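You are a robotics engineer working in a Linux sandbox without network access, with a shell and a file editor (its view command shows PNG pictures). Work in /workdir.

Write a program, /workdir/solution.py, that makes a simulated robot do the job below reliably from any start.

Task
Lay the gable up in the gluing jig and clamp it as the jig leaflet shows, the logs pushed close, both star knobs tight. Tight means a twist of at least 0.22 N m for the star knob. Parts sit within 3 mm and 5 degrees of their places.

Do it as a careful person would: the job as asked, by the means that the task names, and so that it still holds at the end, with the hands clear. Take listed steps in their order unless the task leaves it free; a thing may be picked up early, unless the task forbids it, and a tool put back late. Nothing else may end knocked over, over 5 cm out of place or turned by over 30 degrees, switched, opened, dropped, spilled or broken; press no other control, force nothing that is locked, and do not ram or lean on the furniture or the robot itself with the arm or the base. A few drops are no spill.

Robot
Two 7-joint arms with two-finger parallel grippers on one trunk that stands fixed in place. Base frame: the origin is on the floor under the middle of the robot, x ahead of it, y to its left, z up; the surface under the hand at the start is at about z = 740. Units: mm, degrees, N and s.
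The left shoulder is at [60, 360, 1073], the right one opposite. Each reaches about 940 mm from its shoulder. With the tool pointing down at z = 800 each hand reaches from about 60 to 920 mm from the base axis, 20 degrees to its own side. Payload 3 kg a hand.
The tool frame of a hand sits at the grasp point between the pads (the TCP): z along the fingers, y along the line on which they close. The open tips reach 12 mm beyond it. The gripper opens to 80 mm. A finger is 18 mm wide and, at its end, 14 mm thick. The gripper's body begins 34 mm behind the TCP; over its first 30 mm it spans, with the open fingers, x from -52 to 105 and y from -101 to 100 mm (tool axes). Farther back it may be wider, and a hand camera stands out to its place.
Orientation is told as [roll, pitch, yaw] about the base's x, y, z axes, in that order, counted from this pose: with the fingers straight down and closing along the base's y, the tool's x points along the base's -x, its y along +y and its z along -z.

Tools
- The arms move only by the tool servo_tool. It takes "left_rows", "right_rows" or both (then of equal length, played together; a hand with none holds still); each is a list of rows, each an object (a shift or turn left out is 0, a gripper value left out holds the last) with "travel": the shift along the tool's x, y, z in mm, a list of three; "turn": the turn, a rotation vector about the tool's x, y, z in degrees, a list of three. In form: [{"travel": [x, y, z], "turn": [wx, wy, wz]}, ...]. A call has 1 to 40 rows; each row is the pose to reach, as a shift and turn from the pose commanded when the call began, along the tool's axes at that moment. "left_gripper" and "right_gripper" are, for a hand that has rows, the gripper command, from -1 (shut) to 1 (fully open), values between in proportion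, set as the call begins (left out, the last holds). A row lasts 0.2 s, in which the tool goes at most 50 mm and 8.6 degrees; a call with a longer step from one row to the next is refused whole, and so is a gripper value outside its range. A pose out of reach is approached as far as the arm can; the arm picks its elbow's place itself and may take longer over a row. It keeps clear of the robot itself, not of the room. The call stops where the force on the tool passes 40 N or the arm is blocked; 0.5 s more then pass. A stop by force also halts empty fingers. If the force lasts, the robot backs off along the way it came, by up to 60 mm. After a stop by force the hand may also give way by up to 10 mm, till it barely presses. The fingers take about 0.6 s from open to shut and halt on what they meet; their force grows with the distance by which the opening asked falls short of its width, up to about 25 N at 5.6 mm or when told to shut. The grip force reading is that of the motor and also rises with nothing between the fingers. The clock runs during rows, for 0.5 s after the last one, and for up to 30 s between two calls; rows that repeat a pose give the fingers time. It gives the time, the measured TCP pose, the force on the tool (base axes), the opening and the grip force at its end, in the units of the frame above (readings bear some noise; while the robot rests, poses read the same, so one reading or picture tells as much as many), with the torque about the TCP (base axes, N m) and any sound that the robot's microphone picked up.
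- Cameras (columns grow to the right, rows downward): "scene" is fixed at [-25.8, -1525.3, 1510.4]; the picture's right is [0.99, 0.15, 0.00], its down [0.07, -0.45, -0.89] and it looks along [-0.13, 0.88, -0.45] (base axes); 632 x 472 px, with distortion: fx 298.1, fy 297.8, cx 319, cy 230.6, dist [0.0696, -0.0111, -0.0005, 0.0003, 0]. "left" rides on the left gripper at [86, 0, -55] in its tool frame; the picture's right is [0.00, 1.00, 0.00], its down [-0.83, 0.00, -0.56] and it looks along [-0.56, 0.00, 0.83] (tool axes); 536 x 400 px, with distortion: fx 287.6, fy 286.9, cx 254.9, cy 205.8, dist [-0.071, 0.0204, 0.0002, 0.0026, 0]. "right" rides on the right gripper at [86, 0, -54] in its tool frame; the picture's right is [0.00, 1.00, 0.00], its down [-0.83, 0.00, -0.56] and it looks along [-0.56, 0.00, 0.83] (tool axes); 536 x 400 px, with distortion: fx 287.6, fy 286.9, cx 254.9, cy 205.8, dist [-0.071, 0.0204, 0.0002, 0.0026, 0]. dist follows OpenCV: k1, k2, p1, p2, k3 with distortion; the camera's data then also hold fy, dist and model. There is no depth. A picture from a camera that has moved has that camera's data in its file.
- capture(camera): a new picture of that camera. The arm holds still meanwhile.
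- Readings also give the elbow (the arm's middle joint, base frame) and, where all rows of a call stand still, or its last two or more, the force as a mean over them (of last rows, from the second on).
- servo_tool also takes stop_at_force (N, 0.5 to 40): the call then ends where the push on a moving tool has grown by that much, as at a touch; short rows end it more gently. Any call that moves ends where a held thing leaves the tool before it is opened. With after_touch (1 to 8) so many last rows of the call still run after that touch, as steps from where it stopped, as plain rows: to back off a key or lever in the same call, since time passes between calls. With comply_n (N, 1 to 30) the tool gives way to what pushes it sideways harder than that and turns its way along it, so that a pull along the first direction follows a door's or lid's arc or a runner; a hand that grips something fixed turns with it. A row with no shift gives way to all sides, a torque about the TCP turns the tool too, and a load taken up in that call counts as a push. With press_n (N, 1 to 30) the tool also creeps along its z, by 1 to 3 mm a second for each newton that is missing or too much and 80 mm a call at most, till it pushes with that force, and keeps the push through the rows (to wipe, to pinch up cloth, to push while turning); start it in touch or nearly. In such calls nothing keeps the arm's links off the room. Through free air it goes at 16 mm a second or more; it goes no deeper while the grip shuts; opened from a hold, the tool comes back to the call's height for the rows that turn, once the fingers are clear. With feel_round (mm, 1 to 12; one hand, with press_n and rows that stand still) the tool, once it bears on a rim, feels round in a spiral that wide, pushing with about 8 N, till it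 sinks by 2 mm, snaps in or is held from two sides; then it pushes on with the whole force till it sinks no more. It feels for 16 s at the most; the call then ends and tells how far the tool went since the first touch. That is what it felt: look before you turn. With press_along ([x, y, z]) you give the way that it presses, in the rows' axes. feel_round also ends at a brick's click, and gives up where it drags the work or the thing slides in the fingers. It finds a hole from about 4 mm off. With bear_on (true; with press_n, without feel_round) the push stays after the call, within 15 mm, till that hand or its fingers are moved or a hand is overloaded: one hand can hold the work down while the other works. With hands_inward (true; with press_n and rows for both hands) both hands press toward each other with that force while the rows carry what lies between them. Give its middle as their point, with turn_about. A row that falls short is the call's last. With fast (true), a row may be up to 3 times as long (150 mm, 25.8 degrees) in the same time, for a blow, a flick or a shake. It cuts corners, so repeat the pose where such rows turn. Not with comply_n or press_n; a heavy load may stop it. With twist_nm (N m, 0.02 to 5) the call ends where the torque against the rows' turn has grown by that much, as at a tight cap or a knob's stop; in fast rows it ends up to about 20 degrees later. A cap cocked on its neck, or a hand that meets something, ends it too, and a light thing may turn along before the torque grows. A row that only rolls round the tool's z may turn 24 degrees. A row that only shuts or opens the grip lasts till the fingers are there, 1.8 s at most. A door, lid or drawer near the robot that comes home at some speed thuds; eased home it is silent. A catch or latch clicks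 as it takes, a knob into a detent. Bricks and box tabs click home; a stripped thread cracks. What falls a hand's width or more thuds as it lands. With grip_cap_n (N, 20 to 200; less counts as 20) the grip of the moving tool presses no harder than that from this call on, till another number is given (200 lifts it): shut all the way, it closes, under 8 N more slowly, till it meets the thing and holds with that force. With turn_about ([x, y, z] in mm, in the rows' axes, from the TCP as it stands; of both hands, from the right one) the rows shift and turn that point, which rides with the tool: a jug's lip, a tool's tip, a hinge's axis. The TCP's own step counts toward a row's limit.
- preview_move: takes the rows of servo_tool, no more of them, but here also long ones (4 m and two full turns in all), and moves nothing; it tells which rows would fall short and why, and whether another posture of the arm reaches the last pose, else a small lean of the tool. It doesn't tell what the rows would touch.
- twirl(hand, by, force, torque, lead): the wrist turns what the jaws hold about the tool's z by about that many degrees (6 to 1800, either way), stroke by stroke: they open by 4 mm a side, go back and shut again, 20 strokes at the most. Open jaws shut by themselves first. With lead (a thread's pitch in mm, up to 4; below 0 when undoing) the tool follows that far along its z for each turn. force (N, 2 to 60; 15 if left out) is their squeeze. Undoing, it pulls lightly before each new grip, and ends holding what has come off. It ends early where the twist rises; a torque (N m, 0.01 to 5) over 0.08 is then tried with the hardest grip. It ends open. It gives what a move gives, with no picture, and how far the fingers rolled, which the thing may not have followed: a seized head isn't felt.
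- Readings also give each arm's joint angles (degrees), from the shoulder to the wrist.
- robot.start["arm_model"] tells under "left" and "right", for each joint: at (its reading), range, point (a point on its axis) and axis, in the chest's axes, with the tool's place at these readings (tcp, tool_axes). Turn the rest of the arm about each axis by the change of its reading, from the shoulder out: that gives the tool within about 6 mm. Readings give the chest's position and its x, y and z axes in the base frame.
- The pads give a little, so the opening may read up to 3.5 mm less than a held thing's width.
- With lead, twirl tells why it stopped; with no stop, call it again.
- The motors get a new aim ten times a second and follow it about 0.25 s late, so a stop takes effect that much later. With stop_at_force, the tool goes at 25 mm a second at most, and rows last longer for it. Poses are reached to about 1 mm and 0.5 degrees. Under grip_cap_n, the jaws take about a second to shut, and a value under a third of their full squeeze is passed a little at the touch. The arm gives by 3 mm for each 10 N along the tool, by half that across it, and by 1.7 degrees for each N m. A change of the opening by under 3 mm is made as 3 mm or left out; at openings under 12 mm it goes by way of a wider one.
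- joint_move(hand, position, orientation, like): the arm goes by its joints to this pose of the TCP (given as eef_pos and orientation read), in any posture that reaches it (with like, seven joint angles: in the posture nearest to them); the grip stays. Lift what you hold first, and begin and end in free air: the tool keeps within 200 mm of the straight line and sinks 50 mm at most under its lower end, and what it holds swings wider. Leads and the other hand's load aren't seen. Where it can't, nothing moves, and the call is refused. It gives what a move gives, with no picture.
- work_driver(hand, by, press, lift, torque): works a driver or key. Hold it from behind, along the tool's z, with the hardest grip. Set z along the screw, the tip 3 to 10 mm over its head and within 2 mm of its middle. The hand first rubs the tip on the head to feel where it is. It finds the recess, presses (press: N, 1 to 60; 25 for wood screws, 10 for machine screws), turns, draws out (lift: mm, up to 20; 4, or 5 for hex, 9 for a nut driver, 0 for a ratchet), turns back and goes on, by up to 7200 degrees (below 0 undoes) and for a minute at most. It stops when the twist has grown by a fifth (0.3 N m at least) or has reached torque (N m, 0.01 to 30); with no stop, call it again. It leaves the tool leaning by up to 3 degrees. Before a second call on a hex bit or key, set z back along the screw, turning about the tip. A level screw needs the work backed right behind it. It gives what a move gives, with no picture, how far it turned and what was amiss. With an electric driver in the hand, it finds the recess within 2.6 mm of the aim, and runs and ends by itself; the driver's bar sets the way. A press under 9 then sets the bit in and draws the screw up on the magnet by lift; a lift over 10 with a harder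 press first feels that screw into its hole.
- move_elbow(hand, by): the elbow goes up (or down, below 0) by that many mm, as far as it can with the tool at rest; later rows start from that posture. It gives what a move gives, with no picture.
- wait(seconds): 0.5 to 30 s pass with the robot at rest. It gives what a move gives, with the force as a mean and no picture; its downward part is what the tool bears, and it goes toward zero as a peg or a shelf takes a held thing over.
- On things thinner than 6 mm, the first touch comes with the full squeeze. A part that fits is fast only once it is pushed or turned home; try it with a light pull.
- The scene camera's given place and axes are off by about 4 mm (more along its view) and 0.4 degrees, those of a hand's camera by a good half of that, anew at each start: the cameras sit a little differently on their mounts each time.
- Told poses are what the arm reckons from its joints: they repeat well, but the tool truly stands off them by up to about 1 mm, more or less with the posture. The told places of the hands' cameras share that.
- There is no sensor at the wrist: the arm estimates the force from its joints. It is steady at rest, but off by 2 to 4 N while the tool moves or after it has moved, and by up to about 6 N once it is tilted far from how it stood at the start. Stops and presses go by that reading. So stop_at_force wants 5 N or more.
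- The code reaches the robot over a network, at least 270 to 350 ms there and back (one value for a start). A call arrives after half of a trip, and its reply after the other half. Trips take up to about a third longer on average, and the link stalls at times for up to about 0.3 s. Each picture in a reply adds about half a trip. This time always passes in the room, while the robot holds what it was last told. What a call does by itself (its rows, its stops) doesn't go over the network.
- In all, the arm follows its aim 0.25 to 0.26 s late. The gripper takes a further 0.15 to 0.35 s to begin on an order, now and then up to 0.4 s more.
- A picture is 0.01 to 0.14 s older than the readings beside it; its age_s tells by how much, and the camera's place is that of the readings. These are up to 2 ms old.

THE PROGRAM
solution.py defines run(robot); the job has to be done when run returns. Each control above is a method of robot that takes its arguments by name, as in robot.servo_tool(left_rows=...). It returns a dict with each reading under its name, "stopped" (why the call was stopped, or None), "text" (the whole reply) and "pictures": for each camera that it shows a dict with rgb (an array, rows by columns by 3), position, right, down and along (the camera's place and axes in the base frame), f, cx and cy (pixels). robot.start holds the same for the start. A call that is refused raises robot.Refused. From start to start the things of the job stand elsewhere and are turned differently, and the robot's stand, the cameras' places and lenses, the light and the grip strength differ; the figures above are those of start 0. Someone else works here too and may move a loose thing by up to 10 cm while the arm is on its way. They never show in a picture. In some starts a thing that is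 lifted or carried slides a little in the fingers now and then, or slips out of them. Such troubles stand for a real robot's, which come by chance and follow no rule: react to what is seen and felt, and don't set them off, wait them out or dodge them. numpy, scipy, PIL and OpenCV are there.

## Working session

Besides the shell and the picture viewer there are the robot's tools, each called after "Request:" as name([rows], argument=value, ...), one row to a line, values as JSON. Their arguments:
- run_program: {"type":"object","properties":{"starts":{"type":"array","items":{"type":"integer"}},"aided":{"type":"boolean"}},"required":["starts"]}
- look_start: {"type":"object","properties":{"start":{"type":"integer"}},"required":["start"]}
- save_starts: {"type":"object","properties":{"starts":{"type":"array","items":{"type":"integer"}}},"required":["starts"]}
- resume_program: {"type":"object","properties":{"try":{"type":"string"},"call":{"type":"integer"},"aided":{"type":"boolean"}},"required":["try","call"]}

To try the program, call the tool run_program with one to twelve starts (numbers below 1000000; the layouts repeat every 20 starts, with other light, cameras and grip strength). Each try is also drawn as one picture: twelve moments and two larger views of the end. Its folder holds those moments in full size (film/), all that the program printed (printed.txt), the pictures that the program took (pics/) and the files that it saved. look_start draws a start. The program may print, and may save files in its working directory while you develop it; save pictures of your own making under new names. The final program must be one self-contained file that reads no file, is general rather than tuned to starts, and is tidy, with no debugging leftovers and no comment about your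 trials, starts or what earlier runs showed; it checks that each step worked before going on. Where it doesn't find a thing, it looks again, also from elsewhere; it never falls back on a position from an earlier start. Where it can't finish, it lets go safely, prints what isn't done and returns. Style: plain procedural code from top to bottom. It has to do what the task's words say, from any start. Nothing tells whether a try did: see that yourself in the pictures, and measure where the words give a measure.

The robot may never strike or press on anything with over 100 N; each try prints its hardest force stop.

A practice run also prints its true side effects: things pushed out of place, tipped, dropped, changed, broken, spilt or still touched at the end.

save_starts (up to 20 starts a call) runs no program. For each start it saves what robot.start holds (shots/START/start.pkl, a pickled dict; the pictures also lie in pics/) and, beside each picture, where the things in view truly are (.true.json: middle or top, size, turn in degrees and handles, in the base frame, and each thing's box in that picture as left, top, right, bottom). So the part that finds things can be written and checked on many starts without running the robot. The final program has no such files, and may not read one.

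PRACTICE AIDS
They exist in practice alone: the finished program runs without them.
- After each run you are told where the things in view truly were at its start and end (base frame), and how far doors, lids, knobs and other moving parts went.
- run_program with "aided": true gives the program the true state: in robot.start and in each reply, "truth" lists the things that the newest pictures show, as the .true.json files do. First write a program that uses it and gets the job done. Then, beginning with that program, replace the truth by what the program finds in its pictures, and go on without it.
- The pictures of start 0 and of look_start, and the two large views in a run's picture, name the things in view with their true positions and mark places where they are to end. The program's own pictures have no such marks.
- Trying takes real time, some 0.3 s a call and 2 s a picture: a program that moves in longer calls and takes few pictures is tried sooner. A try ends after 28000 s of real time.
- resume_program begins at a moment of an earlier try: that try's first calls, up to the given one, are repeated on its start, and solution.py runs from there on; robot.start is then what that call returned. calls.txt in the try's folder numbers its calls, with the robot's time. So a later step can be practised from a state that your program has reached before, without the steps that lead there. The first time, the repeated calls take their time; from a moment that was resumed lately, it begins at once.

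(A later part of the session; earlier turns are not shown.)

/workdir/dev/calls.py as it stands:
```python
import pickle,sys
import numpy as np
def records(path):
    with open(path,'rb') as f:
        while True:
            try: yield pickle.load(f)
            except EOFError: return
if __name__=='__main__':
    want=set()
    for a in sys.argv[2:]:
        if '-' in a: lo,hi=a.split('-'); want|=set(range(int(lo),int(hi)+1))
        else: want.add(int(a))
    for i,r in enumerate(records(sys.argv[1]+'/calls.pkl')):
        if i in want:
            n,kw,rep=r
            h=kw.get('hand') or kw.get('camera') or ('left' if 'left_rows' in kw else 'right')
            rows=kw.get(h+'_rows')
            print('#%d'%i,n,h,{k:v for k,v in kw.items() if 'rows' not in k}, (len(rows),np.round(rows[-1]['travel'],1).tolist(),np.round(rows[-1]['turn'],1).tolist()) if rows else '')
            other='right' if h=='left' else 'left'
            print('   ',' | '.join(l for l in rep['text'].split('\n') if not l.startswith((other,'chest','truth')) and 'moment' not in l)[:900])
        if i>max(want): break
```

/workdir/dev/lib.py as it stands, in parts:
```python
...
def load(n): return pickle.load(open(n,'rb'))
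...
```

```bash
cd /workdir && python dev/calls.py runs/009_start105 258-263 298 | cut -c1-700; cat runs/009_start105/printed.txt | sort | uniq -c; grep -n "Refused\|farther" runs/009_start105/calls.txt | head; tail -5 runs/009_start105/calls.txt; ls runs/009_start105 runs/009_start105/film
```

```text
#258 servo_tool right {'right_gripper': 0.4025000000000001} (11, [16.6, -60.9, 44.7], [3.7, -36.0, -10.6])
    t: 596.8 | right_eef_pos: [301.2, -245.9, 846.9] | right_orientation: [-2.2, -3.3, 4.5] | right_contact_force: [1.5, 1.2, -1.4] | right_gripper_width: 55.7 | right_gripper_force: 0.1 | right_joint angles: [-29.8, -55.7, 87.9, 173.7, 83.0, 52.2, -26.3] | right_elbow: [-123.8, -159.0, 1254.0] | right hand out of reach, approached as far as the arm can: row 5 (row 5: joint 4 at its end (1 is at the shoulder); short by 3.0 mm and 2.0 degrees) | right joints allow a turn about the tool's z of: [140.0, -180.0]
#259 capture right {'camera': 'right'} 
    taken
#260 servo_tool right {} (9, [21.0, -34.8, 39.7], [1.7, -22.9, -6.6])
    t: 599.1 | right_eef_pos: [301.2, -246.4, 847.3] | right_orientation: [-2.2, -4.0, 4.8] | right_contact_force: [-1.1, 3.4, 1.9] | right_gripper_width: 55.7 | right_gripper_force: 0.1 | right_joint angles: [-29.4, -70.6, 92.2, 173.8, 90.0, 66.0, -27.6] | right_elbow: [-160.0, -140.9, 1175.0] | right hand out of reach, approached as far as the arm can: row 3 (row 3: joint 4 at its end (1 is at the shoulder); short by 5.0 mm and 2.0 degrees) | right joints allow a turn about the tool's z of: [140.0, -180.0]
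#261 servo_tool right {'right_gripper': 0.0024999999999999467} (6, [22.9, -35.4, 61.6], [1.7, -22.2, -6.3])
    t: 600.6 | right_eef_pos: [302.6, -246.6, 845.1] | right_orientation: [-2.2, -4.5, 4.8] | right_contact_force: [-0.1, 1.5, 0.4] | right_gripper_width: 39.6 | right_gripper_force: 0.1 | right_joint angles: [-29.7, -68.4, 92.4, 173.8, 90.1, 63.3, -27.8] | right_elbow: [-156.0, -142.1, 1185.9] | right hand out of reach, approached as far as the arm can: row 1 (row 1: joint 4 at its end (1 is at the shoulder); short by 6.0 mm and 2.0 degrees) | right joints allow a turn about the tool's z of: [140.0, -180.0]
#262 servo_tool right {'stop_at_force': 7.0} (39, [26.4, -36.6, 84.9], [1.7, -21.7, -6.3])
    t: 602.1 | right_eef_pos: [303.0, -248.1, 840.4] | right_orientation: [-2.3, -5.0, 5.4] | right_contact_force: [-1.8, 1.8, 0.6] | right_gripper_width: 39.6 | right_gripper_force: 0.1 | right_joint angles: [-30.6, -62.8, 92.8, 173.8, 90.1, 57.2, -29.1] | right_elbow: [-141.9, -145.0, 1214.1] | right hand out of reach, approached as far as the arm can: row 3 (row 3: joint 4 at its end (1 is at the shoulder); short by 4.0 mm and 1.0 degrees) | right joints allow a turn about the tool's z of: [140.0, -180.0]
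#263 servo_tool right {'right_gripper': -1.0} (1, [-0.0, 0.0, 0.0], [-0.0, 0.0, -0.0])
    t: 603.7 | right_eef_pos: [303.1, -248.0, 840.4] | right_orientation: [-2.8, -5.0, 5.4] | right_contact_force: [0.1, 1.9, 2.3] | right_mean force: [-0.26, 1.88, 1.98] | right_gripper_width: 0.0 | right_gripper_force: 18.2 | right_joint angles: [-30.4, -63.0, 93.0, 173.7, 89.7, 57.1, -28.5] | right_elbow: [-143.1, -145.0, 1212.9] | right joints allow a turn about the tool's z of: [140.0, -180.0]
#298 servo_tool right {'stop_at_force': 7.0} (34, [-14.6, 14.2, 81.1], [24.9, 7.9, -55.6])
    t: 682.4 | right_eef_pos: [296.7, -272.0, 837.0] | right_orientation: [0.6, 18.1, 117.1] | right_contact_force: [0.9, 0.1, 0.9] | right_gripper_width: 39.6 | right_gripper_force: 0.1 | right_joint angles: [-22.5, -86.0, 104.7, 173.7, 90.1, 72.7, -130.5] | right_elbow: [-201.7, -164.8, 1073.9] | right hand out of reach, approached as far as the arm can: row 3 (row 3: joint 4 at its end (1 is at the shoulder); short by 3.0 mm and 2.0 degrees) | right joints allow a turn about the tool's z of: [240.0, -70.0]
      1 Not done: spacer, bar, bar, washer, washer, knob, knob
      9 Trying again: row 1 steps farther than a row can; nothing moved
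      1 Trying again: the jaws did not close on the lower log
      1 Trying again: the jaws did not close on the peak log
     17 Trying again: the jaws did not close on the spacer
      1 Trying again: the jig is no longer where it was
      1 Trying again: the lower log slipped out of the fingers
      5 Trying again: the spacer is no longer where it was
836 1929.6 s capture
837 1931.6 s servo_tool
838 1933.1 s servo_tool
839 1934.4 s servo_tool
840 1939.9 s servo_tool
runs/009_start105:
calls.pkl
calls.txt
film
film.png
pics
printed.txt
solution.py
trace.txt

runs/009_start105/film:
00_0s.png
01_71s.png
02_121s.png
03_206s.png
04_325s.png
05_448s.png
06_682s.png
07_890s.png
08_1109s.png
09_1398s.png
10_1647s.png
11_1940s.png
```

View /workdir/start0/pics/000_scene.png

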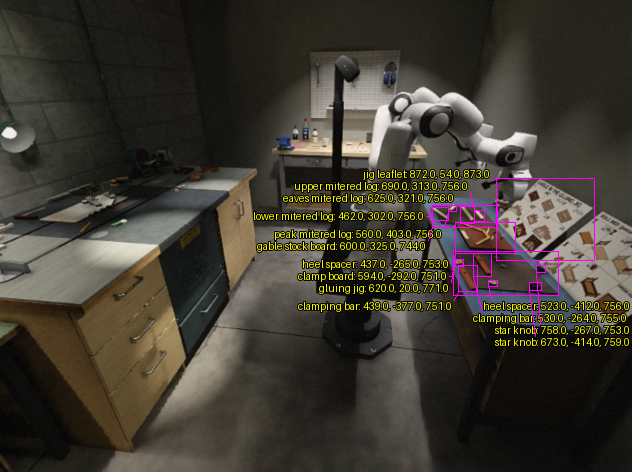

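```bash
cd /workdir && head -30 truth_all.txt | cut -c1-200; ls shots | head -30; ls shots/0 shots/0/pics; python - <<'E'
import json,glob,numpy as np
for s in range(20):
    f=glob.glob(f'shots/{s}/**/*scene*.true.json',recursive=True)
    if not f: print(s,'none'); continue
    T=json.load(open(f[0]))
    if s==0: print(str(T)[:600])
E
```

```text
-- 0
   clamp board        [594, -292, 751] -88  
   clamping bar       [439, -377, 751] 92 TILT 30 [740.0, 762.0] 
   clamping bar       [530, -264, 755] 91  
   eaves mitered log  [625, 321, 756] -90  
   gable stock board  [600, 325, 744] -90  
   gluing jig         [620, 20, 771] -90  
   heel spacer        [437, -265, 753] 2 TILT 35 [740.0, 767.0] 
   heel spacer        [523, -412, 756] -54  
   jig leaflet        [872, 54, 873] -89  
   lower mitered log  [462, 302, 756] -70  
   peak mitered log   [560, 403, 756] -118  
   star knob          [673, -414, 759] 39  
   star knob          [758, -267, 753] 166 TILT 39 [730.0, 777.0] 
   thick washer       [610, -201, 758] -88  
   thick washer       [613, -271, 758] -88  
   upper mitered log  [690, 313, 756] -90  
-- 1
   clamp board        [600, -335, 751] -90  
   clamping bar       [480, -421, 755] 89  
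   clamping bar       [550, -315, 755] -90  
   eaves mitered log  [625, 271, 756] -90  
   gable stock board  [600, 275, 744] -90  
   gluing jig         [620, -30, 771] -90  
   heel spacer        [724, -472, 756] -155  
   heel spacer        [726, -426, 756] 158  
   jig leaflet        [875, -4, 873] -92  
   lower mitered log  [495, 287, 756] -90  
   peak mitered log   [553, 385, 756] -103  
   star knob          [527, -474, 759] -92  
0
1
10
11
12
13
14
15
16
17
18
19
2
3
4
5
6
7
8
9
shots/0:
pics
start.pkl

shots/0/pics:
000_left.json
000_left.png
000_left.true.json
000_right.json
000_right.png
000_right.true.json
000_scene.json
000_scene.png
000_scene.true.json
{'time_s': 0.0, 'things': [{'name': 'eaves mitered log', 'centre': [625.0, 321.0, 756.0], 'size': [226.0, 20.0, 14.0], 'yaw': -90.0, 'tilt': 0, 'foot_top_z': [749.0, 763.0], 'box': [460, 206, 474, 223]}, {'name': 'lower mitered log', 'centre': [462.0, 302.0, 756.0], 'size': [187.0, 20.0, 14.0], 'yaw': -70.0, 'tilt': 0, 'foot_top_z': [749.0, 763.0], 'box': [430, 207, 448, 220]}, {'name': 'upper mitered log', 'centre': [690.0, 313.0, 756.0], 'size': [148.0, 20.0, 14.0], 'yaw': -90.0, 'tilt': 0, 'foot_top_z': [749.0, 763.0], 'box': [474, 210, 484, 221]}, {'name': 'peak mitered log', 'centre': [56
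```

```bash
cd /workdir && python - <<'E'
import re,numpy as np
lay=None
for l in open('truth_all.txt'):
    if l.startswith('--'): lay=int(l[2:]); continue
    m=re.match(r'\s+(.*?)\s+\[(.*?)\] (-?\d+)(.*)',l)
    n=m[1]; p=np.array(eval(m[2]),float)
    if any(w in n for w in('board','leaflet')): continue
    if 'jig' in n: J=p; continue
    H=[np.hypot(p[0]-60,p[1]-s*360) for s in (1,-1)]
    if min(H)<330 or min(H)>720: print(lay,n,p,m[3],m[4][:10],'near %.0f far %.0f'%(min(H),max(H)))
E
```

```text
2 clamping bar [ 356. -298.  755.] -103    near 302 far 722
3 star knob [ 816. -426.  753.] 115  TILT 39 [ near 759 far 1091
5 clamping bar [ 304. -157.  755.] 117    near 317 far 572Traceback (most recent call last):
  File "<stdin>", line 6, in <module>
TypeError: 'NoneType' object is not subscriptable
```

```bash
cd /workdir && python - <<'E'
import re,numpy as np
lay=None
for l in open('truth_all.txt'):
    if l.startswith('--'): lay=int(l[2:]); continue
    m=re.match(r'\s+(.*?)\s+\[(.*?)\] (\S+)(.*)',l)
    if not m: print('??',l); continue
    n=m[1]; p=np.array(eval(m[2]),float)
    if any(w in n for w in('board','leaflet')): continue
    if 'jig' in n: J=p; continue
    H=[np.hypot(p[0]-60,p[1]-s*360) for s in (1,-1)]
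    if min(H)<330 or min(H)>720: print(lay,n,p,m[3],m[4][:10],'near %.0f far %.0f'%(min(H),max(H)))
E
grep -A16 -- "-- 5$" truth_all.txt
```

```text
2 clamping bar [ 356. -298.  755.] -103    near 302 far 722
3 star knob [ 816. -426.  753.] 115  TILT 39 [ near 759 far 1091
5 clamping bar [ 304. -157.  755.] 117    near 317 far 572
??    {'name': 'doll blanket', 'centre': [744.0, 525.0, 761.0], 'corners': [[696.0, 596.0, 741.0], [721.0, 427.0, 742.0], [845.0, 510.0, 743.0], [848.0, 643.0, 750.0]], 'top_z': 815.0, 'own_corners': [[713.0, 525.0, 741.0], [721.0, 427.0, 742.0], [759.0, 458.0, 753.0], [848.0, 643.0, 750.0]], 'lies_open': 0.29}

5 lower mitered log [314. 327. 756.] 131    near 256 far 732
5 peak mitered log [322. 456. 756.] -178    near 279 far 857
6 clamping bar [ 318. -210.  755.] 121    near 298 far 626
6 heel spacer [ 386. -331.  756.] 161    near 327 far 764
6 lower mitered log [345. 437. 756.] -90    near 295 far 846
8 lower mitered log [308. 348. 756.] -114    near 248 far 750
11 clamping bar [ 383. -329.  746.] 93    near 324 far 761
13 clamping bar [ 351. -265.  755.] 60  TILT 10 [ near 306 far 689
13 peak mitered log [342. 232. 755.] -114  TILT 14 [ near 310 far 656
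14 lower mitered log [377. 393. 756.] -76    near 319 far 817
15 clamping bar [ 352. -389.  755.] 92    near 293 far 804
15 lower mitered log [309. 194. 756.] 84    near 299 far 607
??    {'name': 'doll blanket', 'centre': [894.0, 425.0, 761.0], 'corners': [[846.0, 495.0, 741.0], [871.0, 326.0, 742.0], [995.0, 410.0, 743.0], [998.0, 542.0, 750.0]], 'top_z': 815.0, 'own_corners': [[863.0, 425.0, 741.0], [871.0, 326.0, 742.0], [909.0, 357.0, 753.0], [998.0, 542.0, 750.0]], 'lies_open': 0.29, 'box': [520, 317, 540, 360]}

17 star knob [ 783. -336.  759.] -26    near 723 far 1004
19 lower mitered log [353. 288. 756.] -90    near 302 far 711
19 star knob [ 327. -335.  750.] 128    near 268 far 745
-- 5
   bed leaflet        [739, -350, 873] -90  
   clamp board        [450, -235, 751] -90  
   clamping bar       [304, -157, 755] 117  
   clamping bar       [400, -215, 755] -90  
   {'name': 'doll blanket', 'centre': [744.0, 525.0, 761.0], 'corners': [[696.0, 596.0, 741.0], [721.0, 427.0, 742.0], [845.0, 510.0, 743.0], [848.0, 643.0, 750.0]], 'top_z': 815.0, 'own_corners': [[713.0, 525.0, 741.0], [721.0, 427.0, 742.0], [759.0, 458.0, 753.0], [848.0, 643.0, 750.0]], 'lies_open': 0.29}
   eaves mitered log  [475, 371, 756] -90  
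   gable stock board  [450, 375, 744] -90  
   gluing jig         [470, 70, 771] -90  
   heel spacer        [519, -266, 756] -52  
   jig leaflet        [723, 129, 873] -92  
   lower mitered log  [314, 327, 756] 131  
   peak mitered log   [322, 456, 756] -178  
   star knob          [516, -348, 759] 1  
   star knob          [592, -283, 759] -70  
   upper mitered log  [553, 314, 756] 90  
-- 6
```

```bash
cd /workdir && head -45 runs/009_start116/trace.txt | cut -c1-250; python dev/calls.py runs/009_start116 38-46 | cut -c1-600; grep -A16 -- "-- 16$" truth_all.txt; python - <<'E'
import cv2,numpy as np
ims=[cv2.imread(f'shots/{s}/pics/000_scene.png') for s in range(20)]
ims=[cv2.resize((255*(i/255.)**0.6).astype(np.uint8),(400,300)) for i in ims]
cv2.imwrite('pics/scenes.png',np.vstack([np.hstack(ims[r*5:r*5+5]) for r in range(4)]))
E
```

```text
   6 #3      fit jig 6 0.59 moved [0.3, 0.2, 3.4]
   6 #3 jig [620.3, -27.8, 761.0, 0.0, 0.0, 0.2]
  21 #11 cal right [620.5, -30.0, 760.4, 0.0, -0.0, 0.1] [-0.9, -0.6, 3.2, -0.0, -0.1, 0.2]
  44 #20 cal left [620.3, -29.8, 761.8, -0.0, 0.0, -0.1] [-1.5, -1.5, -1.7, -0.3, -0.1, 0.1]
  59 #28   loose board [600.0, 275.1, 749.6, -0.0, -0.1, -0.0] 0.84
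  59 #28   loose eaves log [625.2, 271.1, 757.4, 0.2, -0.0, -90.0] 0.76
  59 #28   loose lower log [495.1, 287.3, 756.9, -0.0, -0.1, -90.0] 0.91
  59 #28   loose upper log [689.8, 263.0, 757.9, 0.2, 0.0, -90.1] 0.72
  59 #28   loose peak log [417.6, 277.4, 750.3, 90.7, 0.1, 71.7] 0.71
  71 #32 closer peak log [417.5, 277.5, 750.3, 88.4, -0.1, 71.8] 0.56 [([417.0, 277.0, 750.0], -108.0, 90)]
  71 #32 grasp peak log left [412.6, 263.3, 758.3, -1.6, -0.1, 71.8] open 28.0 cost 16.24 
  76 #34      fit peak log 1 0.8 moved [-0.2, -0.3, 1.4]
  76 #34 grasp peak log left [412.5, 263.3, 758.4, -1.2, 0.0, 71.6] open 28.0 cost 16.22 
  84 #38 TOOK peak log [-14.9, 0.0, 8.1, -90.0, -0.1, 180.0] w 14.0
  98 #44    stop servo_tool [491.0, -27.5, 773.4] F [1.0, -0.6, -0.2] w 64.0 stopped in row 10 (left hand): the force on the tool changed by as much as was asked; the commanded pose now l []
 109 #49 ASIDE [('upper log', [689.8, 263.0, 757.9, 0.2, 0.0, -90.1], np.float64(0.72))]
 120 #57   loose board [599.9, 275.1, 749.6, -0.1, -0.1, 0.0] 0.84
 120 #57   loose eaves log [625.2, 271.1, 757.4, 0.2, -0.0, -90.0] 0.76
 120 #57   loose lower log [495.1, 287.3, 756.9, -0.0, -0.1, -90.0] 0.91
 120 #57   loose upper log [689.8, 263.0, 757.9, 0.2, 0.0, -90.1] 0.72
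 135 #65   loose board [599.9, 275.1, 749.6, -0.1, -0.1, 0.0] 0.84
 135 #65   loose eaves log [625.2, 271.1, 757.4, 0.2, -0.0, -90.0] 0.76
 135 #65   loose lower log [495.1, 287.3, 756.9, -0.0, -0.1, -90.0] 0.91
 135 #65   loose upper log [689.8, 263.0, 757.9, 0.2, 0.0, -90.1] 0.72
 150 #74   loose board [599.9, 275.1, 749.6, -0.1, -0.1, 0.0] 0.84
 150 #74   loose board [603.2, -342.5, 748.4, -0.0, 0.0, 177.9] 0.74
 150 #74   loose eaves log [625.2, 271.1, 757.4, 0.2, -0.0, -90.0] 0.76
 150 #74   loose lower log [495.1, 287.3, 756.9, -0.0, -0.1, -90.0] 0.91
 150 #74   loose upper log [689.8, 263.0, 757.9, 0.2, 0.0, -90.1] 0.72
 150 #74   loose peak log [490.1, -306.2, 763.7, 83.5, -3.5, 93.0] 0.34
 159 #78 MISHAP in look_closer the peak log is no longer where it was
 173 #87   loose board [600.0, 275.1, 749.8, -0.1, -0.1, -0.1] 0.83
 173 #87   loose board [603.2, -342.5, 748.4, -0.0, 0.0, 177.9] 0.74
 173 #87   loose eaves log [625.0, 271.2, 757.7, 0.2, -0.0, -90.0] 0.78
 173 #87   loose lower log [495.1, 287.3, 757.0, -0.0, -0.1, -90.0] 0.9
 173 #87   loose upper log [689.7, 263.2, 758.0, 0.1, 0.1, -90.0] 0.71
 191 #95   loose board [600.0, 275.1, 749.8, -0.1, -0.1, -0.1] 0.83
 191 #95   loose board [603.2, -342.5, 748.4, -0.0, 0.0, 177.9] 0.74
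 191 #95   loose eaves log [625.0, 271.2, 757.7, 0.2, -0.0, -90.0] 0.78
 191 #95   loose lower log [495.1, 287.3, 757.0, -0.0, -0.1, -90.0] 0.9
 191 #95   loose upper log [689.7, 263.2, 758.0, 0.1, 0.1, -90.0] 0.71
 191 #95   loose peak log [489.3, -267.8, 762.7, 84.4, 8.3, 90.5] 0.38
 202 #100 MISHAP in look_closer the peak log is no longer where it was
 216 #109   loose board [599.8, 275.2, 749.7, -0.1, -0.1, -0.0] 0.83
 216 #109   loose board [603.2, -342.5, 748.4, -0.0, 0.0, 177.9] 0.74
#38 servo_tool left {} (4, [-0.0, 0.0, -25.0], [0.0, 0.0, -0.0])
    t: 83.6 | left_eef_pos: [412.5, 263.1, 783.2] | left_orientation: [-1.1, -0.1, 71.8] | left_contact_force: [1.6, -1.1, -1.9] | left_gripper_width: 14.0 | left_gripper_force: 21.1 | left_joint angles: [5.0, 13.4, 6.4, 160.6, -15.9, 5.1, 98.9] | left_elbow: [211.8, 338.0, 1361.2] | left joints allow a turn about the tool's z of: [350.0, -80.0]
#39 servo_tool left {} (29, [244.1, -141.6, 8.1], [-0.2, 1.7, 161.7])
    t: 90.3 | left_eef_pos: [469.4, -13.2, 778.7] | left_orientation: [0.1, -0.1, -89.9] | left_contact_force: [0.4, -1.6, -0.3] | left_gripper_width: 14.0 | left_gripper_force: 21.4 | left_joint angles: [9.5, 36.2, 30.1, 122.9, -36.7, 29.7, -22.4] | left_elbow: [293.8, 279.0, 1285.9] | left joints allow a turn about the tool's z of: [200.0, -210.0]
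#40 servo_tool left {'stop_at_force': 7.0} (11, [0.1, 0.2, 20.1], [0.0, 0.0, 0.0])
    t: 93.3 | left_eef_pos: [470.3, -12.8, 758.4] | left_orientation: [0.1, -0.1, -89.9] | left_contact_force: [-0.5, -1.2, 0.5] | left_gripper_width: 14.0 | left_gripper_force: 21.0 | left_joint angles: [11.2, 38.9, 27.9, 121.7, -38.5, 28.2, -21.2] | left_elbow: [303.0, 272.9, 1273.1] | left joints allow a turn about the tool's z of: [200.0, -210.0]
#41 servo_tool left {'left_gripper': -0.30000000000000004} (1, [0.0, -0.0, 0.0], [0.0, -0.0, 0.0])
    t: 94.7 | left_eef_pos: [470.2, -12.8, 758.4] | left_orientation: [0.1, -0.1, -90.2] | left_contact_force: [0.1, -1.0, 1.0] | left_mean force: [0.0, -1.03, 0.96] | left_gripper_width: 28.0 | left_gripper_force: 0.0 | left_joint angles: [11.2, 38.9, 28.0, 121.7, -38.6, 28.2, -21.5] | left_elbow: [303.0, 272.9, 1273.1] | left joints allow a turn about the tool's z of: [200.0, -210.0]
#42 servo_tool left {} (3, [-0.0, 0.0, -22.0], [0.0, 0.0, 0.0])
    t: 96.1 | left_eef_pos: [469.5, -13.2, 780.8] | left_orientation: [0.1, -0.1, -90.2] | left_contact_force: [0.7, -0.3, -0.4] | left_gripper_width: 28.0 | left_gripper_force: 0.1 | left_joint angles: [9.4, 36.0, 30.3, 122.9, -36.4, 29.9, -23.0] | left_elbow: [293.1, 279.1, 1287.0] | left joints allow a turn about the tool's z of: [200.0, -210.0]
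#43 servo_tool left {'left_gripper': 0.6000000000000001} (2, [-14.7, 21.2, -7.2], [0.0, 0.0, 0.0])
    t: 97.8 | left_eef_pos: [491.5, -27.8, 787.8] | left_orientation: [0.1, -0.1, -90.2] | left_contact_force: [1.4, -0.9, -0.9] | left_gripper_width: 64.0 | left_gripper_force: 0.0 | left_joint angles: [9.9, 38.0, 30.7, 117.8, -35.0, 33.2, -24.9] | left_elbow: [299.9, 276.0, 1278.0] | left joints allow a turn about the tool's z of: [200.0, -200.0]
#44 servo_tool left {'stop_at_force': 7.0} (25, [0.1, 24.4, 15.7], [0.0, 0.0, -0.0])
    t: 100.7 | left_eef_pos: [491.0, -27.5, 773.4] | left_orientation: [0.1, -0.1, -90.2] | left_contact_force: [1.0, -0.6, -0.2] | left_gripper_width: 64.0 | left_gripper_force: 0.0 | left_joint angles: [11.0, 39.7, 29.3, 117.2, -36.3, 32.0, -24.0] | left_elbow: [305.0, 271.0, 1269.9] | left joints allow a turn about the tool's z of: [200.0, -200.0] | stopped in row 10 (left hand): the force on the tool changed by as much as was asked; the commanded pose now lies on the row's line, as far along as the tool got
#45 servo_tool left {} (3, [-0.0, 0.0, -22.0], [0.0, 0.0, -0.0])
    t: 102.1 | left_eef_pos: [490.7, -27.3, 794.6] | left_orientation: [0.1, -0.1, -90.2] | left_contact_force: [0.4, -0.2, -1.3] | left_gripper_width: 64.0 | left_gripper_force: 0.1 | left_joint angles: [9.5, 37.0, 31.2, 118.3, -34.3, 33.6, -25.3] | left_elbow: [296.1, 276.9, 1282.8] | left joints allow a turn about the tool's z of: [200.0, -200.0]
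#46 servo_tool left {'left_gripper': 1.0} (17, [-65.3, 20.3, -66.3], [11.8, 11.9, -89.6])
    t: 106.3 | left_eef_pos: [511.3, -93.4, 861.4] | left_orientation: [0.2, 15.2, 0.0] | left_contact_force: [0.2, 0.0, -0.5] | left_gripper_width: 79.9 | left_gripper_force: 0.1 | left_joint angles: [23.1, 39.0, 23.0, 95.9, -4.9, 59.0, 45.7] | left_elbow: [284.9, 228.9, 1270.9] | left joints allow a turn about the tool's z of: [280.0, -80.0]
-- 16
   clamp board        [603, -343, 751] -92  
   clamping bar       [486, -281, 755] 92  
   clamping bar       [552, -439, 755] 107  
   {'name': 'doll blanket', 'centre': [894.0, 425.0, 761.0], 'corners': [[846.0, 495.0, 741.0], [871.0, 326.0, 742.0], [995.0, 410.0, 743.0], [998.0, 542.0, 750.0]], 'top_z': 815.0, 'own_corners': [[863.0, 425.0, 741.0], [871.0, 326.0, 742.0], [909.0, 357.0, 753.0], [998.0, 542.0, 750.0]], 'lies_open': 0.29, 'box': [520, 317, 540, 360]}
   eaves mitered log  [625, 271, 756] -90  
   gable stock board  [600, 275, 744] -90  
   gluing jig         [620, -30, 771] -90  
   heel spacer        [640, -401, 756] 98  
   heel spacer        [689, -473, 756] -118  
   lower mitered log  [495, 287, 756] -90  
   peak mitered log   [417, 277, 750] -108 TILT 90 [740.0, 759.0] 
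   star knob          [691, -269, 759] -116  
   star knob          [742, -413, 759] 40  
   thick washer       [623, -323, 758] -92  
   thick washer       [626, -253, 758] -92  
   upper mitered log  [690, 263, 756] -90  
```

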